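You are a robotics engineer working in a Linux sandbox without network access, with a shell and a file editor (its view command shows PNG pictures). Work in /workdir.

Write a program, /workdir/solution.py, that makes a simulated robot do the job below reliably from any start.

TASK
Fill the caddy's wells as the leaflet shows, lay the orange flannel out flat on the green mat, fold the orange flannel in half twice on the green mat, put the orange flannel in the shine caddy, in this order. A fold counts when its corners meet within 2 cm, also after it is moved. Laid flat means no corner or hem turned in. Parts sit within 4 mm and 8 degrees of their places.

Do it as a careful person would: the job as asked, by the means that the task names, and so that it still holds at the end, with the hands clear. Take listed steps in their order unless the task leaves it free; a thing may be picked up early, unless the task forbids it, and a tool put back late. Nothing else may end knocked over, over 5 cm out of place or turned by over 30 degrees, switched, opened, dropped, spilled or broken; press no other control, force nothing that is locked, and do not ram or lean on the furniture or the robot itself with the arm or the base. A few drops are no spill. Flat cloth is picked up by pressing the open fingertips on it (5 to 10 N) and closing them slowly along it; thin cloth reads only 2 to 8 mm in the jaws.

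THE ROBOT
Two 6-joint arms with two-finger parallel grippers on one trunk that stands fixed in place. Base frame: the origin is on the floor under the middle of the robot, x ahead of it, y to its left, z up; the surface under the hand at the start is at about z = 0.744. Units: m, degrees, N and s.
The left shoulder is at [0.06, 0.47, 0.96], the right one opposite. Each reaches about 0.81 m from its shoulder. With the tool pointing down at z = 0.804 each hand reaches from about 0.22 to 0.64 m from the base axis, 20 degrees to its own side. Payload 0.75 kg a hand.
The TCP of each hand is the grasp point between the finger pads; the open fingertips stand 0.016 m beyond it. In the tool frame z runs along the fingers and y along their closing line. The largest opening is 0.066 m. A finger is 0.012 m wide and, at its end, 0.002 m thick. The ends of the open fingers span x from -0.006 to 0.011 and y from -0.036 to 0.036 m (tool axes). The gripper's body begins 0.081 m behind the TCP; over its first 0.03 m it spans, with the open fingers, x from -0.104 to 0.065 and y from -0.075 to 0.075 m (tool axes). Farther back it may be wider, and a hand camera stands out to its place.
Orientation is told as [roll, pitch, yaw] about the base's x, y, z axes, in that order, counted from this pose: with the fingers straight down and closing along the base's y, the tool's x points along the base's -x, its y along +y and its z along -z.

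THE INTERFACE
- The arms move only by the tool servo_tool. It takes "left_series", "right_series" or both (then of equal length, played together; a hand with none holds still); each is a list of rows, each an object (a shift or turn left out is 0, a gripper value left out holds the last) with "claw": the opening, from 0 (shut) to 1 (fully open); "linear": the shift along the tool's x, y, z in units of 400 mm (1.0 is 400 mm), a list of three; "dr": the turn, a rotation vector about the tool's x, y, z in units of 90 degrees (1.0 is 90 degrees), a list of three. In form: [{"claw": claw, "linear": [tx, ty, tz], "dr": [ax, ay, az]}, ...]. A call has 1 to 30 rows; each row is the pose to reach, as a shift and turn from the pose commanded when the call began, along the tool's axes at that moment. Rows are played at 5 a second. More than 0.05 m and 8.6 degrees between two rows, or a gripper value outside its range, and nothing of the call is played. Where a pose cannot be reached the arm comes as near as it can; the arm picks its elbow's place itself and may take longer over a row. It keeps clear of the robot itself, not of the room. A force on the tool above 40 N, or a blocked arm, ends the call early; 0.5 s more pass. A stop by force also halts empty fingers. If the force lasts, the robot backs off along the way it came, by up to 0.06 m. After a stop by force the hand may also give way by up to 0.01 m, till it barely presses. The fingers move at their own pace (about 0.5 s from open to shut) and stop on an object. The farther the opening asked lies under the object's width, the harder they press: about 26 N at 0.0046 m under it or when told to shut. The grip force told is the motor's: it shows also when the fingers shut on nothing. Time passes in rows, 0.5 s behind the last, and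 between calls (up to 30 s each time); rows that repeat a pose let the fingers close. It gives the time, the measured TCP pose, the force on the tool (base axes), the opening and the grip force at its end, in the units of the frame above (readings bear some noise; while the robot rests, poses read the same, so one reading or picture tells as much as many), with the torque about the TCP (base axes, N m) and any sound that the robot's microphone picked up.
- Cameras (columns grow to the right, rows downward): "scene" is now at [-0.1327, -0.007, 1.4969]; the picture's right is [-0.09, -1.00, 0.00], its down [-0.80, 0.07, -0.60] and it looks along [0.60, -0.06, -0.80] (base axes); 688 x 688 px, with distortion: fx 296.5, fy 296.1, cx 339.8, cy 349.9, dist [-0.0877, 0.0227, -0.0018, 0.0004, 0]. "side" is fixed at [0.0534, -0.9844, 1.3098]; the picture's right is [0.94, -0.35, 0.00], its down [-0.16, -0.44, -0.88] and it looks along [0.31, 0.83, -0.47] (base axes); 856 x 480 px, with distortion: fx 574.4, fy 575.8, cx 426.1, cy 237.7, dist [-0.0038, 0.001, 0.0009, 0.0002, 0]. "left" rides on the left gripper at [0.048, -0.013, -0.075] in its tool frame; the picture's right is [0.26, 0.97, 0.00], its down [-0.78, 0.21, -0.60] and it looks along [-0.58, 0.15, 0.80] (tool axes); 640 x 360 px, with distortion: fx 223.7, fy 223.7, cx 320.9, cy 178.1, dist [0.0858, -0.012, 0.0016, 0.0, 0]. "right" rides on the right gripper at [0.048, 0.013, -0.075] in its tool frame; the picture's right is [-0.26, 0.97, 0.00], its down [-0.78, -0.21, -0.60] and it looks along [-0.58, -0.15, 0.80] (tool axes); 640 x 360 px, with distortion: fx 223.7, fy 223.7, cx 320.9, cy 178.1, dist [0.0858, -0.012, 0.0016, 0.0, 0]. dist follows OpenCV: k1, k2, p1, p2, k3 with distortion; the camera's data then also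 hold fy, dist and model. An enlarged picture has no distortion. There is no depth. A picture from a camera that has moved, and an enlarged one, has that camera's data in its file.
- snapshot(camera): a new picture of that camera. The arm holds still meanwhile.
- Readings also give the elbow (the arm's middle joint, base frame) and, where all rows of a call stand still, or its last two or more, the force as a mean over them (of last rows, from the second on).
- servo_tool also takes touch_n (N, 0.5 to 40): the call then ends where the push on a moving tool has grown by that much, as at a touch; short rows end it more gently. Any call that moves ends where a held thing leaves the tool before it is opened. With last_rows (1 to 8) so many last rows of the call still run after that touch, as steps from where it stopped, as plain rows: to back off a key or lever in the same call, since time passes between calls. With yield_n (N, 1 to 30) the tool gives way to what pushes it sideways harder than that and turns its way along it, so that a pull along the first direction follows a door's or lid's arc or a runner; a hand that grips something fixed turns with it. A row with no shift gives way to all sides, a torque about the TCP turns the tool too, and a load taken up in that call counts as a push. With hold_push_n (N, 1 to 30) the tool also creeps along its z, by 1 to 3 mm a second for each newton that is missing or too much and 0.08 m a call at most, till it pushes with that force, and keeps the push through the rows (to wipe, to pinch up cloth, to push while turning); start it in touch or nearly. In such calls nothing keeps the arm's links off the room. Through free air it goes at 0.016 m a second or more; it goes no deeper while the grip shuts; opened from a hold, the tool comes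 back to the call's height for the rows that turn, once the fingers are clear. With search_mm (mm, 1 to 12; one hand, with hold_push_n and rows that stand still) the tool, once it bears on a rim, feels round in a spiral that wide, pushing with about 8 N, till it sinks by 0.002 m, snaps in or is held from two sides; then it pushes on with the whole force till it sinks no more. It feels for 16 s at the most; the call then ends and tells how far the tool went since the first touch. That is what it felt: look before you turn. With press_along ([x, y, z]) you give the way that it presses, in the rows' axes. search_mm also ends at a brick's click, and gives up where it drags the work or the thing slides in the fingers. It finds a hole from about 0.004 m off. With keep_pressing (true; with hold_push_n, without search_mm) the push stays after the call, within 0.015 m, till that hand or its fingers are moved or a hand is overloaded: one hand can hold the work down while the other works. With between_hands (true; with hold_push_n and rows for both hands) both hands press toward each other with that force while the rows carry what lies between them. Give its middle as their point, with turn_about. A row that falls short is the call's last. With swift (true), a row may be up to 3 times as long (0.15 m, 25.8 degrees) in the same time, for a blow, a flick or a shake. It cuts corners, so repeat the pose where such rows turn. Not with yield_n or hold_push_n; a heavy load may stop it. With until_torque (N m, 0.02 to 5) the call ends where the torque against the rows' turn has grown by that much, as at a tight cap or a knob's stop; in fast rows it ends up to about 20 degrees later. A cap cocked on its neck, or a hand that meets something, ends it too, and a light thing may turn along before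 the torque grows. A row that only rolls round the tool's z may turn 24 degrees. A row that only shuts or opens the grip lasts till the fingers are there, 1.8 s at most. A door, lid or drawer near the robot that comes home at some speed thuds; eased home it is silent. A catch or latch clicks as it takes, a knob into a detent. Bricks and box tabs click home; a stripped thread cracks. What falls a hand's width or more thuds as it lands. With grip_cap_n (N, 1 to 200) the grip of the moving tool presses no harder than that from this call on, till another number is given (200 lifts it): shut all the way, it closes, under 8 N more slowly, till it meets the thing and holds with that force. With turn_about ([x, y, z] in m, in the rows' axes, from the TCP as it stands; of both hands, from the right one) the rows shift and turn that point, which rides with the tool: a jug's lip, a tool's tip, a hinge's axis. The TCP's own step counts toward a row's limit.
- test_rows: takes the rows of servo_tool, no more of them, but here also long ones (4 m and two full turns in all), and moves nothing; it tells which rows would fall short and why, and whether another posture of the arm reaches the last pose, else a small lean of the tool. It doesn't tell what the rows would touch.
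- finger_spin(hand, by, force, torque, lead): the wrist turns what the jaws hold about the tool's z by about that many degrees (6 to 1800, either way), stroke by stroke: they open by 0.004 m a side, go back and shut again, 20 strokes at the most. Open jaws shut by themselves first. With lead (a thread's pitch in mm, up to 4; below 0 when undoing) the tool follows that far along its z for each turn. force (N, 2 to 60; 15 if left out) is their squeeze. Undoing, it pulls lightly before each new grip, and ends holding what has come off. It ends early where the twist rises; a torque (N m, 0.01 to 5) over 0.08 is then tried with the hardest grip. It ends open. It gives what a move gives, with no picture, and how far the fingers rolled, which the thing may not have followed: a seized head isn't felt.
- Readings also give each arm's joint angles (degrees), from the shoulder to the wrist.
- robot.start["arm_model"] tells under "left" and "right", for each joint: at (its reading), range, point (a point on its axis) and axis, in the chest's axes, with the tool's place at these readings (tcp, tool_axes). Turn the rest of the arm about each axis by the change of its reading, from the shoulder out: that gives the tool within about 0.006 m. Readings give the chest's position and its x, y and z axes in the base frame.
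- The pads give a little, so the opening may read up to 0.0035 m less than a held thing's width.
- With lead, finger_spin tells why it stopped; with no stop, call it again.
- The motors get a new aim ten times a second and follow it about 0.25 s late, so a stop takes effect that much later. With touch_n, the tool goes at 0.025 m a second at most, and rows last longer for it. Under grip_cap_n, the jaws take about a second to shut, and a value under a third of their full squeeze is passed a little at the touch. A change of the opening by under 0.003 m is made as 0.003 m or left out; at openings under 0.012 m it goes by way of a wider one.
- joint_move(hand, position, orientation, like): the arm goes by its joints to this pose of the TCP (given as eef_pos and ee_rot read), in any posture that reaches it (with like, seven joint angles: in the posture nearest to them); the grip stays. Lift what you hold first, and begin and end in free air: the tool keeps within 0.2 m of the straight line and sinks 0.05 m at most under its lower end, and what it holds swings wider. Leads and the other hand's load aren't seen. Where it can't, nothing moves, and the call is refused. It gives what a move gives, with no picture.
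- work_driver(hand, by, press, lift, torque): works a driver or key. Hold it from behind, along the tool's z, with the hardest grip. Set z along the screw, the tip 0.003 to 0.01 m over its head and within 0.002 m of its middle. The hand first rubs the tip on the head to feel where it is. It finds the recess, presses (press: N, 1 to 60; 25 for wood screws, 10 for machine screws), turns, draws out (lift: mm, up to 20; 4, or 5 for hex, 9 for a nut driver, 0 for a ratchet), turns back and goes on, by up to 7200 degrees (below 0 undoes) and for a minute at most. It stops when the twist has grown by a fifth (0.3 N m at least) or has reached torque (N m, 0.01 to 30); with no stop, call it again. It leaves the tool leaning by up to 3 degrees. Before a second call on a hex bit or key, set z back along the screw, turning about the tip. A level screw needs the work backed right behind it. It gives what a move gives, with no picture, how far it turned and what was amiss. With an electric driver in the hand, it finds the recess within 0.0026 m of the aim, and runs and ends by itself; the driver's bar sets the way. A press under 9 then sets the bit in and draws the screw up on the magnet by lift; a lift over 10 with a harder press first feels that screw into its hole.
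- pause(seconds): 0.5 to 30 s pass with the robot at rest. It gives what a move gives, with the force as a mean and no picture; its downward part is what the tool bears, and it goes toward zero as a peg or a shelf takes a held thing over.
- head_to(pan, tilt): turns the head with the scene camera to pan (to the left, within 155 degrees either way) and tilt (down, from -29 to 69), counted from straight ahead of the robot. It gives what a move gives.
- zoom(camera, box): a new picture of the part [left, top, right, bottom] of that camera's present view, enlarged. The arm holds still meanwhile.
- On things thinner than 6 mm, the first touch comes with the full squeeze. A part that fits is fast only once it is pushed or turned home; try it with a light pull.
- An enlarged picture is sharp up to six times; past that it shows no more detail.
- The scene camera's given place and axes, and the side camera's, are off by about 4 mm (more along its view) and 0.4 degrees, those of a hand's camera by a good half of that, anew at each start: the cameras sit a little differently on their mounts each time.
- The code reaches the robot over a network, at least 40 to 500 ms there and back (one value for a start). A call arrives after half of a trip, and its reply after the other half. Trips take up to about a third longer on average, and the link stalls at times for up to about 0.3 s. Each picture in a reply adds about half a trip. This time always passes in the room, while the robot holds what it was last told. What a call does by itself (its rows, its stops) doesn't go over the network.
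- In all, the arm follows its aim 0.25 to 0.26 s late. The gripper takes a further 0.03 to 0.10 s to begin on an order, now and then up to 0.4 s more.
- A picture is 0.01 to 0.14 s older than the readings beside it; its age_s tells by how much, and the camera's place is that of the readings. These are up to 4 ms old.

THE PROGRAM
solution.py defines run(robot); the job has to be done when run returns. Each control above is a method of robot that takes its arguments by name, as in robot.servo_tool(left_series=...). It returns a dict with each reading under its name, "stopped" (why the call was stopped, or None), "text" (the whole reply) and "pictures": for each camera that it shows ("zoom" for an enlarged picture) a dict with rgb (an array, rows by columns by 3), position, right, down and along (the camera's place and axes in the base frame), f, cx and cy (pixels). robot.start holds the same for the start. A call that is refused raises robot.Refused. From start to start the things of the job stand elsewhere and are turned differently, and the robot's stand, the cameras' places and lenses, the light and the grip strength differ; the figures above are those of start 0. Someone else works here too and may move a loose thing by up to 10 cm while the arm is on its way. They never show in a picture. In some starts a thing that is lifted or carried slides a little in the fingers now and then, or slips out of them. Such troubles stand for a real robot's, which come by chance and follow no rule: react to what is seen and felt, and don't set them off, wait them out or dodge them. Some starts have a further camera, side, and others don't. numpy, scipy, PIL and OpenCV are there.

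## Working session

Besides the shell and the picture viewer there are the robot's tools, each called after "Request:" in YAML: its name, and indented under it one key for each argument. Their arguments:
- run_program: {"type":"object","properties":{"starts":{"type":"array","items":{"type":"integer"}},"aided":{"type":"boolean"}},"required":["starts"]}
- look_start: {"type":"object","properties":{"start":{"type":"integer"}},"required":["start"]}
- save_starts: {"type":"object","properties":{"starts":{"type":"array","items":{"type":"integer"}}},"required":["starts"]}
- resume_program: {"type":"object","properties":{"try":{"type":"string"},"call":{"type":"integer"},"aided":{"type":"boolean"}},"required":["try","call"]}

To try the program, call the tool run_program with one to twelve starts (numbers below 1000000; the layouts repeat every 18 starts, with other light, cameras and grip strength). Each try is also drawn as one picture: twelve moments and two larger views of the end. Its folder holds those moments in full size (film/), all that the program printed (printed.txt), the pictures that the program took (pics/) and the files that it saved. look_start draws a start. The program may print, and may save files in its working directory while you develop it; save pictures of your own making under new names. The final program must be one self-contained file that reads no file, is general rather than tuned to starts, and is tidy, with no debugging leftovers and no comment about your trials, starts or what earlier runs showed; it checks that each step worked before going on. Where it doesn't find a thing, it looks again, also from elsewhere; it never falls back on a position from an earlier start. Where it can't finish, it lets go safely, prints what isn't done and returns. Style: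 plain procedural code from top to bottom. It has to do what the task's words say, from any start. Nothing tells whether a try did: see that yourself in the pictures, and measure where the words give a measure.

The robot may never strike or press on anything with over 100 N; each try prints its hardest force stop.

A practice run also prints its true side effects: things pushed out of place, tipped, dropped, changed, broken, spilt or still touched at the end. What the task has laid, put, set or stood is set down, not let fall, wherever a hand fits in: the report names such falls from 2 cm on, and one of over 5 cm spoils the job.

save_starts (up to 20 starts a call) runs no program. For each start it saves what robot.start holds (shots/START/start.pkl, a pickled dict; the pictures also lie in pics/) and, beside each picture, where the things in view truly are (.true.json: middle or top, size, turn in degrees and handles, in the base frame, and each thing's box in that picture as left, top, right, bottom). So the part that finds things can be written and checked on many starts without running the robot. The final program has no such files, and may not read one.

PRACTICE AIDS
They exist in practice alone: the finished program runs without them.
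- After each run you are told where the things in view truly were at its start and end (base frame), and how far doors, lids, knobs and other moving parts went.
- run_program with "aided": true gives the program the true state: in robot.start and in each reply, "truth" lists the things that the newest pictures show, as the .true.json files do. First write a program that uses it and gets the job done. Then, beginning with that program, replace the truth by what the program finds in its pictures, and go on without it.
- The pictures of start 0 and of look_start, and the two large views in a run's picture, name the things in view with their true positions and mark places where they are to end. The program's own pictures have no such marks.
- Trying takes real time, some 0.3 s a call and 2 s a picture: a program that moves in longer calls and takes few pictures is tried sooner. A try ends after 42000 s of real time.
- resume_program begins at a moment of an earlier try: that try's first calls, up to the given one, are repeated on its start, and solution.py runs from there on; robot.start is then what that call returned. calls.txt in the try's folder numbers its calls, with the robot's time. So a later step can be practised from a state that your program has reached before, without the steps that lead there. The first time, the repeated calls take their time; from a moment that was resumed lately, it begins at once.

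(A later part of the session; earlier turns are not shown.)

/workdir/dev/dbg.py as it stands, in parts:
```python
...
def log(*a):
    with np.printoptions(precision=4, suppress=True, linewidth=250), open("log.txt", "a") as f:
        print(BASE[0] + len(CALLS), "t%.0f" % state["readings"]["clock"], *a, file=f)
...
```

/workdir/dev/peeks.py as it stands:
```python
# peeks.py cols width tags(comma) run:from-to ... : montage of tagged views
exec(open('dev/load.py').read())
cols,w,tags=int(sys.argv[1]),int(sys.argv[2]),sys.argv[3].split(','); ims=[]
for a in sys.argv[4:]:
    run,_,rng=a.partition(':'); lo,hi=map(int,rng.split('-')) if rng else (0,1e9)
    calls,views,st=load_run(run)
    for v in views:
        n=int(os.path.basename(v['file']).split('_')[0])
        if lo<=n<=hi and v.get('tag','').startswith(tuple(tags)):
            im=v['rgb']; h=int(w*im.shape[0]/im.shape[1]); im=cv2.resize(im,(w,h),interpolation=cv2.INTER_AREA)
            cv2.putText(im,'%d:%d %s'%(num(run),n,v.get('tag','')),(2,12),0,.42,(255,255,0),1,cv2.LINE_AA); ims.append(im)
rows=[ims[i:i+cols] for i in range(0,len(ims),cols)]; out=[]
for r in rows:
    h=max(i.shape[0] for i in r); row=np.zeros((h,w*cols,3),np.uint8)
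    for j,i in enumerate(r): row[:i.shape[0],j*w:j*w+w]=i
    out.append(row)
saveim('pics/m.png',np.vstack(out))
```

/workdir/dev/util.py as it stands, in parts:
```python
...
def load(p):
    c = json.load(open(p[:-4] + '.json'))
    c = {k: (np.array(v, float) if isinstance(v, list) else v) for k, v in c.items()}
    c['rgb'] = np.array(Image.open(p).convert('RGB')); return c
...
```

View /workdir/pics/m.png

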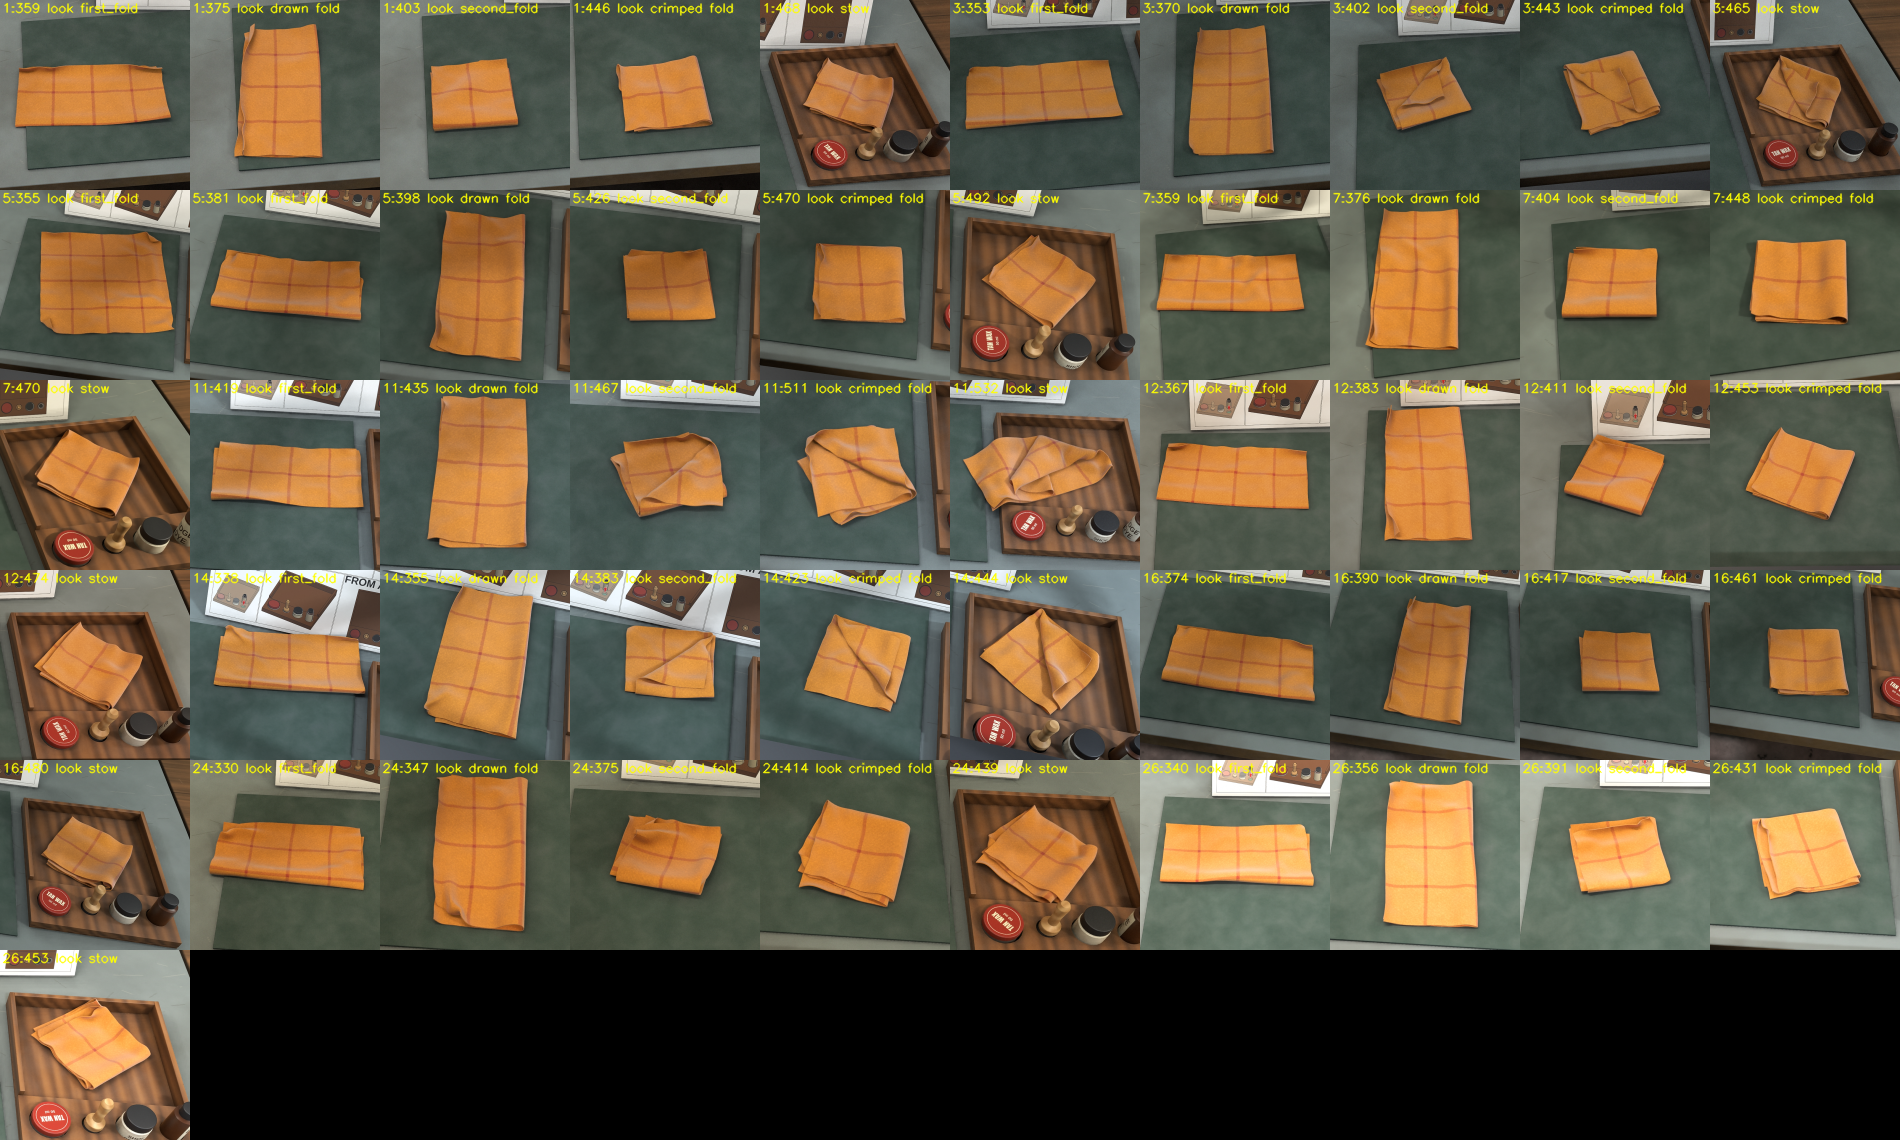

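```bash
cd /workdir && for s in 1 3 5 7 11 12 14 16 24 26; do echo "== $s"; sed -n '/FLAT/,$p' runs/107_start$s/log.txt | tac | sed '/FLAT/q' | tac | grep -E "HEM|TAUT|FOLD LINE|SHORT" | cut -d' ' -f3- | cut -c1-150; done
```

```text
== 1
HEM ['0.0031', '0.0028']
TAUT before [ 0.612  -0.089   0.0021] after [ 0.5246 -0.0827 -0.0118] guess [ 0.515  -0.0881  0.0036] length 272 272
FOLD LINE [ 0.3838 -0.0827  0.0045] lengths [112. 111.]
HEM ['0.0028', '0.0041']
TAUT before [ 0.6104 -0.0385  0.0247] after [ 0.5259 -0.0315  0.1043] guess [ 0.515  -0.0376  0.0036] length 135 135
FOLD LINE [ 0.3901 -0.0302 -0.0517] lengths [119. 115.]
== 3
HEM ['0.0028', '0.0028']
TAUT before [ 0.5929 -0.068  -0.0367] after [ 0.5242 -0.0755 -0.0146] guess [ 0.515  -0.0676  0.0015] length 275 276
FOLD LINE [ 0.387  -0.0764 -0.0122] lengths [115. 114.]
HEM ['0.0028', '0.0043']
TAUT before [ 0.5748 -0.0097 -0.0229] after [ 0.52   -0.0133  0.0297] guess [ 0.515  -0.0093  0.0015] length 136 135
FOLD LINE [ 0.3837 -0.0198  0.0202] lengths [112. 113.]
== 5
HEM ['0.0024', '0.0027']
TAUT before [0.6002 0.067  0.1046] after [0.5187 0.0798 0.0003] guess [ 0.515   0.0665 -0.0022] length 276 277
FOLD LINE [0.3798 0.0742 0.072 ] lengths [102. 112.]
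HEM ['0.0033', '0.0044']
TAUT before [ 0.5717 -0.0042  0.0178] after [0.5227 0.0054 0.0182] guess [ 0.515  -0.0048 -0.0022] length 136 135
FOLD LINE [ 0.3819 -0.0047  0.0908] lengths [106. 111.]
== 7
HEM ['0.0072', '0.0029']
TAUT before [ 0.5802 -0.0941  0.0208] after [ 0.5248 -0.0957 -0.032 ] guess [ 0.515  -0.0943 -0.0008] length 270 275
FOLD LINE [ 0.3813 -0.0879 -0.0575] lengths [112. 104.]
HEM ['0.0043', '0.0036']
TAUT before [ 0.5752 -0.0516 -0.1264] after [ 0.5212 -0.041   0.0536] guess [ 0.515  -0.0517 -0.0008] length 136 136
FOLD LINE [ 0.3864 -0.0453  0.0105] lengths [113. 113.]
== 11
HEM ['0.0022', '0.0029']
TAUT before [ 0.585  -0.0105 -0.0179] after [ 0.5323 -0.0281 -0.0437] guess [ 0.515  -0.0108 -0.0011] length 268 276
FOLD LINE [ 0.3958 -0.0233 -0.0732] lengths [125. 118.]
HEM ['0.0029', '0.0027']
TAUT before [0.5797 0.0008 0.0202] after [0.5145 0.0174 0.1005] guess [ 0.515   0.0005 -0.0011] length 137 138
FOLD LINE [ 0.3811 -0.0042  0.1284] lengths [106. 113.]
== 12
HEM ['0.0031', '0.0028']
TAUT before [ 0.5645 -0.0513 -0.0122] after [ 0.5259 -0.0475  0.0045] guess [ 0.515  -0.0502  0.0048] length 272 274
FOLD LINE [ 0.3816 -0.0456  0.0037] lengths [108. 108.]
HEM ['0.0080', '0.0053']
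TAUT before [0.5746 0.0019 0.0707] after [ 0.5265 -0.004  -0.0001] guess [0.515  0.0031 0.0048] length 135 135
FOLD LINE [ 0.3915  0.0139 -0.1539] lengths [122. 113.]
== 14
HEM ['0.0033', '0.0027']
TAUT before [ 0.5192  0.0259 -0.0029] after [0.5013 0.0243 0.0391] guess [0.4958 0.0265 0.0022] length 276 277
FOLD LINE [0.3729 0.011  0.0826] lengths [114. 122.]
HEM ['0.0074', '0.0049']
TAUT before [ 0.528  -0.0044  0.0005] after [ 0.5039 -0.0057  0.0199] guess [ 0.4958 -0.0039  0.0022] length 135 136
FOLD LINE [ 0.3666 -0.0076  0.0035] lengths [113. 113.]
== 16
HEM ['0.0024', '0.0027']
TAUT before [0.6311 0.012  0.0309] after [ 0.5275  0.0131 -0.0103] guess [ 0.515   0.0106 -0.006 ] length 273 273
FOLD LINE [ 0.3833  0.0189 -0.0335] lengths [111. 108.]
HEM ['0.0033', '0.0093']
TAUT before [ 0.6129 -0.0204 -0.0429] after [ 0.5241 -0.0127  0.0561] guess [ 0.515  -0.0218 -0.006 ] length 133 134
FOLD LINE [ 0.3873 -0.0251  0.0766] lengths [114. 117.]
== 24
HEM ['0.0027', '0.0027']
TAUT before [0.5974 0.0021 0.003 ] after [0.5195 0.0214 0.0578] guess [ 0.515   0.0019 -0.0007] length 270 274
FOLD LINE [0.3764 0.008  0.1235] lengths [ 96. 112.]
HEM ['0.0031', '0.0036']
TAUT before [ 0.5724 -0.0042  0.0367] after [ 0.5156 -0.0119  0.0435] guess [ 0.515  -0.0044 -0.0007] length 141 145
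FOLD LINE [ 0.3765 -0.0135 -0.    ] lengths [105. 105.]
== 26
HEM ['0.0020', '0.0027']
TAUT before [ 0.588  -0.0075  0.0018] after [ 0.5417 -0.0061 -0.0077] guess [ 0.515  -0.0087 -0.0051] length 275 275
FOLD LINE [ 0.398   0.0014 -0.0236] lengths [125. 123.]
HEM ['0.0041', '0.0041']
TAUT before [ 0.5691 -0.004   0.0026] after [0.517  0.0119 0.0614] guess [ 0.515  -0.0052 -0.0051] length 138 139
FOLD LINE [ 0.383  -0.0055  0.1623] lengths [106. 114.]
```

```bash
cd /workdir
for s in 22 35; do echo "== $s"; grep -E "round|TURN|DRAW|HANG|STROKE|FREE|FLAT" runs/107_start$s/log.txt | grep -v MARK | cut -d' ' -f3- | sed 's/\[\[.*//' | cut -c1-130; done; python3 dev/peeks.py 10 190 "look round" runs/107_start{22,35}
```

```text
== 22
CLOTH look round0 A 0.332 S [116. 157. 248. 146.] G [10. 38. 42. 13.] N 56 [ 15.  23.  20.  11.  13.  30. 191.] 0.29 
FLAT? dents 0.047 gaps 0.042 tucks 0.046
FLAT? dents 0.047 gaps 0.042 tucks 0.046
DRAW left [0.579  0.2042 0.745 ] 16 [ 0.364 -0.04   0.774]
CLOTH look round1 A 0.421 S [161. 234. 177. 216.] G [43.  2. 34.  8.] N 60 [  7.  18.  17.  21.   0. -46. 184.] 0.41 
FLAT? dents 0.028 gaps 0.043 tucks 0.036
FLAT? dents 0.028 gaps 0.043 tucks 0.036
TURN left 18 18 181 [ 0.3405  0.028   0.3226 -0.0924] span 0.135
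FREE [ 0.1296  0.1396  0.0223 -0.037 ] flaw 0.046
FREE [ 0.1225  0.1498  0.0223 -0.0433] flaw 0.045
CLOTH look round2 A 0.701 S [215. 191. 233. 270.] G [ 3.  5. 14.  6.] N 35 [  6.   2.   3.  12.   4.   3. 219.] 0.65 
FLAT? dents 0.017 gaps 0.014 tucks 0.013
FLAT? dents 0.017 gaps 0.014 tucks 0.013
TURN left 18 18 219 [ 0.4691  0.139   0.3885 -0.0233] span 0.181
FREE [ 0.021   0.1304 -0.0068 -0.1012] flaw 0.026
FREE [ 0.0338  0.1241  0.0002 -0.1159] flaw 0.021
CLOTH look round3 A 0.857 S [215. 252. 248. 292.] G [ 5. 22. 13.  4.] N 22 [ 22.   7.  18.   2.  -9.   0. 245.] 0.8 
FLAT? dents 0.012 gaps 0.022 tucks 0.036
FLAT? dents 0.012 gaps 0.022 tucks 0.036
TURN left 40 18 262 [ 0.3911 -0.0057  0.3535 -0.2002] span 0.201
FREE [ 0.0005  0.1629 -0.0111 -0.1099] flaw 0.004
FREE [ 0.0033  0.1347 -0.0067 -0.1394] flaw 0.005
CLOTH look round4 A 1.036 S [270. 271. 277. 287.] G [28.  2.  5.  6.] N 4 [  1.   4.   4.   2.   2.   3. 275.] 0.96 
FLAT? dents 0.005 gaps 0.028 tucks 0.002
FLAT? dents 0.005 gaps 0.028 tucks 0.002
TURN left 18 18 269 [ 0.3441  0.0056  0.3414 -0.2236] span 0.229
FREE [ 0.0167  0.145  -0.0131 -0.1223] flaw 0.029
FREE [ 0.0148  0.1335 -0.0166 -0.132 ] flaw 0.028
CLOTH look round5 A 1.020 S [273. 264. 271. 291.] G [ 7. 24. 10.  4.] N 23 [ 23.   9.  16. -13.  -9.   0. 272.] 0.95 
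FLAT? dents 0.008 gaps 0.024 tucks 0.008
FLAT? dents 0.008 gaps 0.024 tucks 0.008
STROKE right [0.3838 0.0328 0.745 ] 39 0
CLOTH look round6 A 1.025 S [274. 264. 272. 290.] G [ 7. 24.  9.  5.] N 24 [ 24.   7.  20.  -8.  -5.  -1. 273.] 0.96 
FLAT? dents 0.005 gaps 0.024 tucks 0.007
FLAT? dents 0.005 gaps 0.024 tucks 0.007
STROKE right [0.3844 0.0336 0.745 ] 39 0
CLOTH look round7 A 1.010 S [277. 258. 267. 293.] G [ 8. 18. 12.  5.] N 17 [ 17.   9.  16.  -9.  -9.   0. 269.] 0.95 
FLAT? dents 0.008 gaps 0.018 tucks 0.007
FLAT? dents 0.008 gaps 0.018 tucks 0.007
STROKE right [0.39   0.0268 0.745 ] 39 0
CLOTH look round8 A 1.002 S [278. 252. 267. 295.] G [ 8. 15. 13.  5.] N 16 [ 16.   9.  14.  -9.  -6.  -1. 269.] 0.94 
FLAT? dents 0.009 gaps 0.015 tucks 0.008
FLAT? dents 0.009 gaps 0.015 tucks 0.008
TURN left 18 18 225 [ 0.386  -0.0331  0.3486 -0.2105] span 0.185
FREE [ 0.0068  0.1768 -0.0121 -0.098 ] flaw 0.008
FREE [ 0.0018  0.1319 -0.0049 -0.1442] flaw 0.009
CLOTH look round9 A 0.947 S [267. 256. 277. 249.] G [7. 7. 5. 2.] N 8 [  5.   5.   8.   3.   2.   3. 277.] 0.88 
FLAT? dents 0.008 gaps 0.007 tucks 0.031
FLAT? dents 0.008 gaps 0.007 tucks 0.031
TURN left 18 18 271 [ 0.3479  0.0007  0.3434 -0.2303] span 0.232
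FREE [ 0.026   0.1455 -0.0005 -0.1254] flaw 0.025
FREE [ 0.0218  0.1365  0.001  -0.1355] flaw 0.028
== 35
CLOTH look round0 A 0.380 S [132. 170. 272. 175.] G [ 1. 56. 15. 29.] N 35 [ 18.   3.  15. -23. -35.   4. 222.] 0.32 
FLAT? dents 0.079 gaps 0.056 tucks 0.046
FLAT? dents 0.079 gaps 0.056 tucks 0.046
DRAW left [0.5322 0.1509 0.745 ] 48 [ 0.3758 -0.04    0.774 ]
CLOTH look round1 A 0.651 S [172. 332. 270. 170.] G [35. 39.  5.  7.] N 23 [  9.   1.  23.  -3. -14.  -7. 245.] 0.63 
FLAT? dents 0.020 gaps 0.039 tucks 0.044
FLAT? dents 0.020 gaps 0.039 tucks 0.044
TURN left 18 18 191 [ 0.3177  0.1233  0.3469 -0.0222] span 0.153
FREE [ 0.0501  0.0252  0.1004 -0.1014] flaw 0.094
FREE [ 0.0343  0.0176  0.1075 -0.1147] flaw 0.083
CLOTH look round2 A 0.578 S [198. 303. 177. 167.] G [ 5. 37.  4.  6.] N 83 [  7.   3.   4.   2.   3.  -4. 151.] 0.52 
FLAT? dents 0.020 gaps 0.037 tucks 0.028
FLAT? dents 0.020 gaps 0.037 tucks 0.028
DRAW left [0.4938 0.064  0.745 ] -72 [ 0.3758 -0.04    0.774 ]
CLOTH look round3 A 0.486 S [207. 281. 199. 101.] G [52. 12. 11. 10.] N 39 [  6.  11.  20.   5.   1. -35. 215.] 0.44 
FLAT? dents 0.030 gaps 0.052 tucks 0.045
FLAT? dents 0.030 gaps 0.052 tucks 0.045
TURN left 18 18 177 [ 0.376   0.0977  0.3704 -0.039 ] span 0.138
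FREE [ 0.0094  0.0844 -0.0271 -0.1325] flaw 0.035
FREE [ 0.02    0.0914 -0.0169 -0.1318] flaw 0.031
CLOTH look round4 A 0.904 S [252. 275. 225. 278.] G [2. 4. 3. 6.] N 33 [  5.   1.   3.  -2.  -2.  -2. 223.] 0.85 
FLAT? dents 0.003 gaps 0.006 tucks 0.043
FLAT? dents 0.003 gaps 0.006 tucks 0.043
TURN left 18 18 269 [ 0.4241  0.0903  0.3509 -0.0978] span 0.224
FREE [ 0.0512  0.1906  0.0036 -0.0446] flaw 0.021
FREE [ 0.0517  0.1246  0.0024 -0.1188] flaw 0.015
CLOTH look round5 A 0.838 S [212. 254. 259. 277.] G [ 6. 11.  7.  5.] N 15 [  6.   3.  12.   2.   1.   2. 248.] 0.77 
FLAT? dents 0.005 gaps 0.011 tucks 0.034
FLAT? dents 0.005 gaps 0.011 tucks 0.034
TURN left 18 18 225 [ 0.418  -0.0118  0.4062 -0.1966] span 0.186
FREE [ 0.0078  0.1294  0.0372 -0.106 ] flaw 0.025
FREE [ 0.0045  0.1135 -0.0044 -0.1151] flaw 0.029
CLOTH look round6 A 0.919 S [252. 273. 234. 282.] G [11.  7.  4.  0.] N 28 [  7.   2.   3.  -3.  -5.  -5. 230.] 0.85 
FLAT? dents 0.003 gaps 0.011 tucks 0.038
FLAT? dents 0.003 gaps 0.011 tucks 0.038
TURN left 54 18 229 [ 0.3724 -0.0449  0.371  -0.1997] span 0.155
FREE [ 0.0019  0.1384  0.0101 -0.1084] flaw 0.016
FREE [-0.0046  0.1186  0.0063 -0.1285] flaw 0.016
CLOTH look round7 A 0.840 S [209. 254. 263. 279.] G [17. 16.  4.  5.] N 15 [  5.   3.  14.   1.   1.   2. 248.] 0.79 
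FLAT? dents 0.008 gaps 0.017 tucks 0.035
FLAT? dents 0.008 gaps 0.017 tucks 0.035
TURN left 18 18 225 [ 0.3591 -0.0238  0.369  -0.2078] span 0.185
FREE [ 0.0146  0.1376  0.0005 -0.0983] flaw 0.024
FREE [ 0.0203  0.1311  0.0008 -0.1159] flaw 0.016
CLOTH look round8 A 0.929 S [248. 266. 245. 287.] G [8. 5. 4. 4.] N 14 [ 10.   3.   5.  -9.  -7.  -3. 250.] 0.85 
FLAT? dents 0.007 gaps 0.008 tucks 0.031
FLAT? dents 0.007 gaps 0.008 tucks 0.031
TURN left 43 18 240 [ 0.3774 -0.0221  0.3606 -0.1972] span 0.176
FREE [ 0.0185  0.1379 -0.0086 -0.0903] flaw 0.033
FREE [ 0.0053  0.1652 -0.0109 -0.101 ] flaw 0.011
CLOTH look round9 A 1.035 S [272. 259. 280. 286.] G [ 2. 10.  6.  2.] N 12 [  3.   5.  12.  -1.   1.   2. 268.] 0.96 
FLAT? dents 0.009 gaps 0.010 tucks 0.011
FLAT? dents 0.009 gaps 0.010 tucks 0.011
TURN left 18 18 230 [ 0.3646  0.0066  0.3517 -0.1829] span 0.191
FREE [ 0.014   0.1662 -0.013  -0.1066] flaw 0.011
FREE [ 0.0138  0.1462 -0.0046 -0.1289] flaw 0.005
```

View /workdir/pics/m.png

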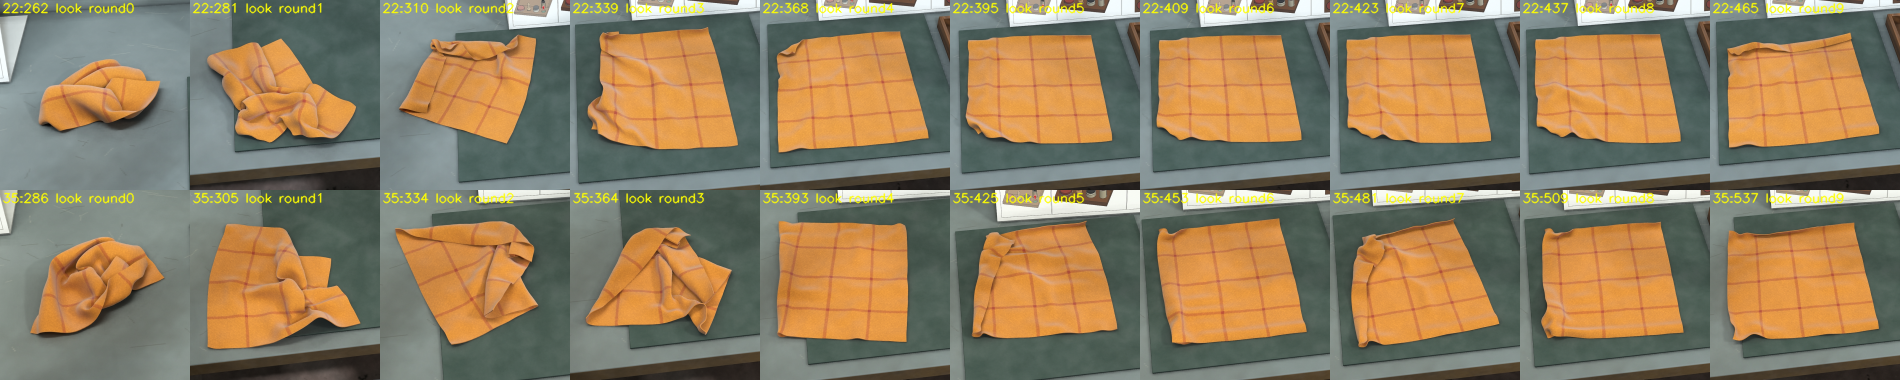

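```bash
cd /workdir && sed -n '/^def play/,$p' dev/10_core.py | head -230; cat dev/25_hands.py | sed -n '/^def leaning/,$p'
```

```text
def play(aims, claws=None, **options):
    """Plays lists of commanded poses, for one hand or both, in one call."""
    series = {}
    for hand, poses in aims.items():
        origin, frame = state["aim"][hand]
        rows = [{"linear": (frame.T @ (position - origin) / 0.4).tolist(),
                 "dr": (frame.T @ turn_between(frame, axes) / (math.pi / 2)).tolist()} for position, axes in poses]
        for row, claw in zip(rows, (claws or {}).get(hand, [])):
            row["claw"] = float(np.clip(claw, 0.0, 1.0))
        series[hand + "_series"] = rows
    reply = command("servo_tool", **series, **options)
    short = re.search(r"hand out of reach.*?row (\d+)", reply["text"])
    for hand, poses in aims.items():
        state["aim"][hand] = poses[int(short[1]) - 1 if short else -1]
        if reply["stopped"]:
            take_stock(hand)
        elif short:
            state["goal"][hand] = hand_pose(hand)
            state["astray"].add(hand)
    return dict(reply, stopped=reply["stopped"] or short)


def take_stock(hand):
    """Takes the pose that the readings tell as the goal, after a call that ended at a place of its own."""
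    state["goal"][hand] = hand_pose(hand)
    state["going"][hand], state["push"][hand] = np.zeros(6), 0.0
    state["aim"][hand] = motor_aim(hand, read_joints(hand), 0.0)
    state["astray"].add(hand)


def blend(hand, start, end, share, swing):
    """A pose between two others: on the straight line, or swinging round the shoulder.

    The wrist rolls the way that its range allows, which is not always the shorter one."""
    first, last = start[0] - SHOULDER[hand], end[0] - SHOULDER[hand]
    angle = wrapped(bearing(last) - bearing(first))
    (facing, lean), (end_facing, end_lean) = attitude(start[1]), attitude(end[1])
    roll = wrapped(end_facing - bearing(last)) - wrapped(facing - bearing(first))
    swung, whole = turn(UP * angle * share * swing), turn(-UP * angle * swing)
    return (SHOULDER[hand] + swung @ (first + share * (whole @ last - first)),
            tool_axes(facing + share * (angle + roll), swung @ (lean + share * (whole @ end_lean - lean))))


def follow(paths, step=0.03, swing=False, jaws=None, widths=None, **options):
    """Takes the hands together through lists of true poses, at most step metres a row.

    With jaws, their opening changes evenly to that width on the way; widths gives an opening for each row."""
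    aims = {hand: [] for hand in paths}
    for leg in range(len(next(iter(paths.values())))):
        ends = {hand: (state["goal"][hand], path[leg]) for hand, path in paths.items()}
        count = 1
        for hand, (start, end) in ends.items():
            middle = blend(hand, start, end, 0.5, swing)
            for a, b in ((start, middle), (middle, end)):
                count = max(count, math.ceil(2 * np.linalg.norm(b[0] - a[0]) / step - 1e-6),
                            math.ceil(2 * np.linalg.norm(turn_between(a[1], b[1])) / 0.11))
        for hand, (start, end) in ends.items():
            last = readings_for(hand, *start)
            for row in range(1, count + 1):
                q = readings_for(hand, *blend(hand, start, end, row / count, swing))
                state["going"][hand] = np.clip(state["going"][hand] + (q - last) / 0.002, -1, 1)
                aims[hand].append(motor_aim(hand, q, state["going"][hand]))
                last = q
            state["goal"][hand] = end
    aims = short_rows(aims)
    rows = len(next(iter(aims.values())))
    claws = {} if jaws is None else {hand: claw_ramp(hand, jaws, rows) for hand in aims}
    if widths is not None:
        claws = {hand: np.r_[widths, [widths[-1]] * rows][:rows] / FULL_OPENING for hand in aims}
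    for first in range(0, rows, 30):
        reply = play({hand: poses[first:first + 30] for hand, poses in aims.items()},
                     {hand: ramp[first:first + 30] for hand, ramp in claws.items()}, **options)
        if reply["stopped"]:
            break
    return reply


def claw_ramp(hand, width, rows):
    return np.linspace(opening(hand), width, rows + 1)[1:] / FULL_OPENING


def short_rows(aims):
    """Splits the rows that would be too long to be played."""
    split = {hand: [] for hand in aims}
    for row in range(len(next(iter(aims.values())))):
        ends = {hand: (poses[row - 1] if row else state["aim"][hand], poses[row]) for hand, poses in aims.items()}
        count = math.ceil(max(max(np.linalg.norm(b[0] - a[0]) / 0.049, np.linalg.norm(turn_between(a[1], b[1])) / 0.147,
                                  1.0) for a, b in ends.values()))
        for hand, (start, end) in ends.items():
            split[hand] += [blend(hand, start, end, (k + 1) / count, False) for k in range(count)]
    return split


def move(hand, position, axes=None, **options):
    return follow({hand: [(position, state["goal"][hand][1] if axes is None else axes)]}, **options)


def settle(hands, tolerance=0.001, tries=4):
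    """Nudges the joints until the hands rest at their goals, within a tolerance or one for each axis."""
    for _ in range(tries):
        aims = {}
        for hand in hands:
            if np.linalg.norm((hand_pose(hand)[0] - state["goal"][hand][0]) / tolerance) > 1:
                wanted = readings_for(hand, *state["goal"][hand])
                miss = wanted - read_joints(hand)
                miss[np.abs(miss) < 0.0006] = 0.0
                reverse = miss * state["going"][hand] < 0
                state["trim"][hand] = np.clip(state["trim"][hand] + np.where(reverse, 0.5, 1.0) * miss, -0.04, 0.04)
                state["going"][hand] = np.where(miss != 0, np.sign(miss) * np.where(reverse, 0.7, 1.0),
                                                state["going"][hand])
                aims[hand] = [motor_aim(hand, wanted, state["going"][hand])]
        if not aims:
            break
        play(short_rows(aims))


def set_jaws(widths, rows=1, **options):
    """Opens or closes the jaws of some hands to the given widths, over so many rows."""
    claws = {hand: claw_ramp(hand, width, rows) for hand, width in widths.items()}
    return play({hand: [state["aim"][hand]] * rows for hand in widths}, claws, **options)


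def reset_aim(hand):
    """Commands the present goal outright, so that the commanded pose is known again. Only in free air."""
    state["trim"][hand] = np.zeros(6)
    position, axes = motor_aim(hand, readings_for(hand, *state["goal"][hand]), state["going"][hand])
    angles = Rotation.from_matrix(axes @ FINGERS_DOWN).as_euler("xyz", degrees=True)
    try:
        command("joint_move", hand=hand, position=position.tolist(), orientation=angles.tolist(),
                like=state["readings"][hand + "_joint angles"])
        state["aim"][hand] = (position, axes)
        state["astray"].discard(hand)
    except state["robot"].Refused:
        take_stock(hand)


def park(hands):
    """Lifts the hands and swings them aside, out of the scene camera's view of the bench."""
    paths = {}
    for hand in hands:
        position, axes = state["goal"][hand]
        state["trim"][hand] = np.zeros(6)
        out = outward(hand, position)
        span = min((position - SHOULDER[hand]) @ out, 0.4)
        facing = math.radians(35) * SIDE[hand]
        rest = at_height(SHOULDER[hand] + 0.27 * heading(facing), 1.06)
        if np.linalg.norm(position - rest) > 0.08:
            paths[hand] = [(at_height(SHOULDER[hand] + span * out, 1.0), tool_axes(bearing(out))),
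                           (rest, tool_axes(facing))]
    if paths:
        follow(paths, step=0.04, swing=True)
    for hand in sorted(state["astray"] & set(hands)):
        reset_aim(hand)


# ---------------------------------------------------------------- cameras

def camera_axes(view):
    return np.array([view["right"], view["down"], view["along"]]).T


def placed(view, position, axes):
    return dict(view, position=position, right=axes[:, 0], down=axes[:, 1], along=axes[:, 2])


def project(view, points):
    local = (np.asarray(points, float) - view["position"]) @ camera_axes(view)
    depth = np.maximum(local[..., 2], 1e-3)
    x, y = np.clip(local[..., 0] / depth, -2, 2), np.clip(local[..., 1] / depth, -2, 2)
    k1, k2, p1, p2, k3 = view.get("dist", np.zeros(5))
    r2 = x * x + y * y
    scale = 1 + r2 * (k1 + r2 * (k2 + r2 * k3))
    u = x * scale + 2 * p1 * x * y + p2 * (r2 + 2 * x * x)
    v = y * scale + p1 * (r2 + 2 * y * y) + 2 * p2 * x * y
    return np.stack([view["f"] * u + view["cx"], view.get("fy", view["f"]) * v + view["cy"]], -1)


def sight_lines(view, pixels):
    matrix = np.array([[view["f"], 0, view["cx"]], [0, view.get("fy", view["f"]), view["cy"]], [0, 0, 1]])
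    flat = cv2.undistortPoints(np.array(pixels, float).reshape(-1, 1, 2), matrix,
                               np.array(view.get("dist", np.zeros(5)), float))[:, 0]
    return np.c_[flat, np.ones(len(flat))] @ camera_axes(view).T


def on_level(view, pixels, z):
    """Where the lines of sight through pixels meet a level plane."""
    lines = sight_lines(view, pixels)
    return view["position"] + lines * ((z - view["position"][2]) / lines[:, 2])[:, None]


def sample(image, pixels):
    """Values of a picture at pixels; zero outside it."""
    shape = pixels.shape[:-1]
    flat = pixels.reshape(-1, 2).astype(np.float32)
    grid = np.resize(flat, (-(-max(len(flat), 1) // 1024), 1024, 2))
    values = cv2.remap(image, grid, None, cv2.INTER_LINEAR)
    return values.reshape((-1,) + image.shape[2:])[:len(flat)].reshape(shape + image.shape[2:])


def level_grid(low, high, cell, z):
    xs, ys = np.meshgrid(np.arange(low[0], high[0], cell), np.arange(low[1], high[1], cell), indexing="ij")
    return np.stack([xs, ys, np.full_like(xs, z)], -1)


def corrected_scene(view, errors):
    return placed(view, view["position"] + errors[:3], turn(errors[3:6]) @ camera_axes(view))


def scene_view():
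    view = command("snapshot", camera="scene")["pictures"]["scene"]
    state["lens"] = view
    return corrected_scene(view, state["scene errors"])


def scene_zoom(points):
    """An enlarged picture from the scene camera that holds these points."""
    pixels = project(corrected_scene(state["lens"], state["scene errors"]), points)
    size = np.array(state["lens"]["rgb"].shape[1::-1], float)
    half = min(max(np.ptp(pixels, axis=0).max() / 2, size[0] / 12), size.min() / 2)
    middle = np.clip((pixels.min(0) + pixels.max(0)) / 2, half, size - half)
    view = command("zoom", camera="scene", box=np.r_[middle - half, middle + half].tolist())["pictures"]["zoom"]
    return corrected_scene(view, state["scene errors"])


def corrected_hand(view, errors):
    position, axes = true_pose(view["hand"], view["joints"], errors)
    mount, mount_axes = state["mount"][view["hand"]]
    mount, mount_axes = mount + errors[24:27], turn(errors[27:30]) @ mount_axes
    return dict(placed(view, position + axes @ mount, axes @ mount_axes), mount=(mount, mount_axes),
                tool=(position, axes))
def leaning(hand, point, facing, toward, leans, tilt=np.zeros(3)):
    """The first free pose with the fingertips at a point, among those that lean toward a direction by these degrees."""
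    for lean in leans:
        pose = tips_at(point, tool_axes(facing, np.radians(lean * toward + tilt)))
        if is_free(hand, *pose):
            return pose
    return None


def carrying(hand, point, facing, tilt=np.zeros(3), least=0):
    """A free pose with the fingertips at a point, or as near it as there is one, leaning no more than it must."""
    home = at_height(SHOULDER[hand] + 0.35 * heading(-0.7 * SIDE[hand]), max(point[2], 0.9))
    for share in np.linspace(0, 1, 41):
        place = point + share * (home - point)
        pose = (leaning(hand, place, facing, outward(hand, place), range(least, 75, 2), tilt)
                or leaning(hand, place, facing, -heading(0), range(3, 31, 3), tilt))
        if pose is not None:
            return pose
    raise Trouble("a place is out of reach")


def apart(poses):
    """Whether the two hands are clear of each other in these poses."""
    hulls = [poses[hand][0] + HAND_HULL @ poses[hand][1].T for hand in HANDS]
    ways = np.array([heading(angle) + slope * UP for angle in np.arange(0, 6.3, 0.1) for slope in (-0.4, -0.2, 0, 0.2, 0.4)]).T
    return bool(np.any((hulls[0] @ ways).min(0) > (hulls[1] @ ways).max(0)))


def side_by_side(wanted):
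    """Poses of both hands, each for a point, a facing and a tilt. They lean outward till they are clear of each other."""
    for least in range(0, 50, 6):
        poses = {hand: carrying(hand, *wanted[hand], least) for hand in HANDS}
        if apart(poses):
            break
    return poses


def go(poses, shift=np.zeros(3), **options):
    return follow({hand: [shifted(pose, shift)] for hand, pose in poses.items()}, **options)


def goals(hands):
    return {hand: state["goal"][hand] for hand in hands}


def approach(poses, height=0.07):
    """Brings hands from where they are to a height over their poses, keeping well above the bench."""
    paths = {}
    for hand, pose in poses.items():
        above = shifted(pose, height * UP)
        on_way = blend(hand, state["goal"][hand], above, 0.6, True)
        paths[hand] = [(at_height(on_way[0], max(on_way[0][2], 0.93)), on_way[1]), above]
    follow(paths, step=0.045, swing=True)


def push_down(hands, push):
    """The options of a call in which the hands press straight down."""
    down = np.zeros(3)
    for hand in hands:
        high, low = (pose_of(hand, readings_for(hand, *shifted(state["goal"][hand], z * UP))) for z in (0.0, -0.01))
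        down += unit(low[0] - high[0]) @ state["aim"][hand][1]
    return {"hold_push_n": push, "press_along": unit(down).tolist()}


def pitched(facing, pitch):
    return tool_axes(facing, pitch * heading(facing))


def facing_of(hand):
    return attitude(state["goal"][hand][1])[0]


def held_point(hand):
    position, axes = state["goal"][hand]
    return position + axes @ FINGERTIP
```

```bash
cd /workdir && grep -n "FINGERTIP =\|^FINGERTIP" dev/*.py | head -3; for s in 1 3 5 7 11 12 14 16 24 26; do echo "== $s $(python3 dev/t82.py runs/107_start$s | grep drawn | cut -c18-52) mat $(python3 - <<EOF
import pickle,numpy as np
c,v,s=pickle.load(open('runs/107_start$s/log.pkl','rb'))
t=[x for x in v if 'green mat' in x[1]['truth']][0][1]['truth']['green mat']['top']
print(np.round(1000*(s['mat'][:2]-t[:2]),1))
EOF
)"; sed -n '/MARK look drawn/,/HEM/p' runs/107_start$s/log.txt | grep -E "push left|shut left|STOP" | cut -d' ' -f3- | cut -c1-110; done
```

```text
dev/10_core.py:25:FINGERTIP = np.array([0.003, 0.0, TIP])  # midway between the ends of the fingers, in tool axes
dev/old_cloth.py:5:FINGERTIP = np.array([0.003, 0.0, TIP])  # midway between the ends of the fingers, in tool axes
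== 1 L ( -2 -16 19) A (341  51  0)  R (  mat [0.3 2.5]
   push left [0.3508 0.0331 0.7496] miss [ 1.3 -0.5  1.2] lean 18 Fz 8.9 w 0.0399 0.0
   shut left [0.366  0.0286 0.7497] miss [-4.1 -2.7  1.4] lean 18 Fz 9.7 w 0.0043 3.9
== 3 L (  4   7 14) A (297  55  1)  R (  mat [3.2 4.3]
   push left [0.3143 0.0543 0.7492] miss [ 1.  -2.7  0.7] lean 18 Fz 8.1 w 0.0399 0.0
STOPPED servo_tool stopped in row 8 (left hand): the held thing left the tool; the commanded pose is now the m
   shut left [0.3263 0.0524 0.7489] miss [-7.6 -2.9  0.6] lean 18 Fz 12.3 w 0.0054 5.7
== 5 L (  5  -9  4) A (293  56  8)  R (  mat [0.1 0. ]
   push left [0.3024 0.0348 0.7483] miss [ 0.3 -2.  -0.2] lean 18 Fz 6.7 w 0.0402 0.1
   shut left [0.3161 0.0328 0.749 ] miss [-6.9 -4.   0.7] lean 18 Fz 12.4 w 0.0037 6.9
== 7 L (  6  -7 10) A (315  54  9)  R (  mat [-3.8  5.3]
   push left [0.3175 0.0414 0.7479] miss [-0.7  1.6 -0.5] lean 18 Fz 9.4 w 0.0407 0.2
   shut left [0.3344 0.0335 0.7492] miss [-4.3 -2.5  0.8] lean 18 Fz 10.9 w 0.0041 9.8
== 11 L (  8  18  4) A (299  48  6)  R (  mat [-4.6  2.5]
   push left [0.3175 0.0499 0.7478] miss [-0.6  0.6 -0.6] lean 18 Fz 8.5 w 0.0401 0.2
STOPPED servo_tool stopped in row 12 (right hand): the held thing left the tool; the commanded pose is now the
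   shut left [0.3324 0.0444 0.7483] miss [-6.3 -3.4 -0.1] lean 18 Fz 13.4 w 0.0065 12.1
== 12 L (  6 -24 18) A (298  58  1)  R (  mat [-2.5  4.2]
   push left [0.3093 0.0433 0.7496] miss [-1.1 -0.3  1.2] lean 18 Fz 10.4 w 0.0401 0.0
   shut left [0.3239 0.0385 0.75  ] miss [-7.2 -4.6  1.7] lean 18 Fz 11.6 w 0.0078 31.3
== 14 L ( 10  12 16) A (258  52  1)  R (  mat [-2.2  1.6]
   push left [0.2726 0.0514 0.7496] miss [ 1.8 -3.2  1.2] lean 18 Fz 7.0 w 0.0392 0.1
   shut left [0.2842 0.0505 0.7492] miss [-7.2 -2.3  0.8] lean 18 Fz 12.7 w 0.0076 31.5
== 16 L (  5  -7  7) A (336  61  7)  R (  mat [2.8 1.2]
   push left [0.3511 0.042  0.7496] miss [ 1.3 -2.9  1.2] lean 18 Fz 7.9 w 0.0396 0.1
   shut left [0.3641 0.0394 0.7497] miss [-6.4 -4.4  1.4] lean 18 Fz 11.7 w 0.0026 32.9
== 24 L ( 27 -29  2) A (303  54 11)  R (  mat [-6.9 -0.9]
   push left [0.3068 0.0361 0.748 ] miss [ 0.1 -1.5 -0.4] lean 18 Fz 8.7 w 0.0398 0.1
   shut left [0.3184 0.0322 0.7484] miss [-9.  -4.4  0.1] lean 18 Fz 11.6 w 0.0043 5.3
== 26 L ( -5   0 12) A (296  52 10)  R (  mat [-1.6  2.9]
   push left [0.3054 0.0362 0.7496] miss [ 0.9 -1.4  1.2] lean 18 Fz 9.2 w 0.0398 0.0
STOPPED servo_tool stopped in row 8 (right hand): the held thing left the tool; the commanded pose is now the 
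STOPPED servo_tool stopped in row 4 (right hand): the held thing left the tool; the commanded pose is now the 
   shut left [0.3192 0.0327 0.7496] miss [-6.2 -4.9  1.2] lean 18 Fz 14.5 w 0.0072 7.6
```

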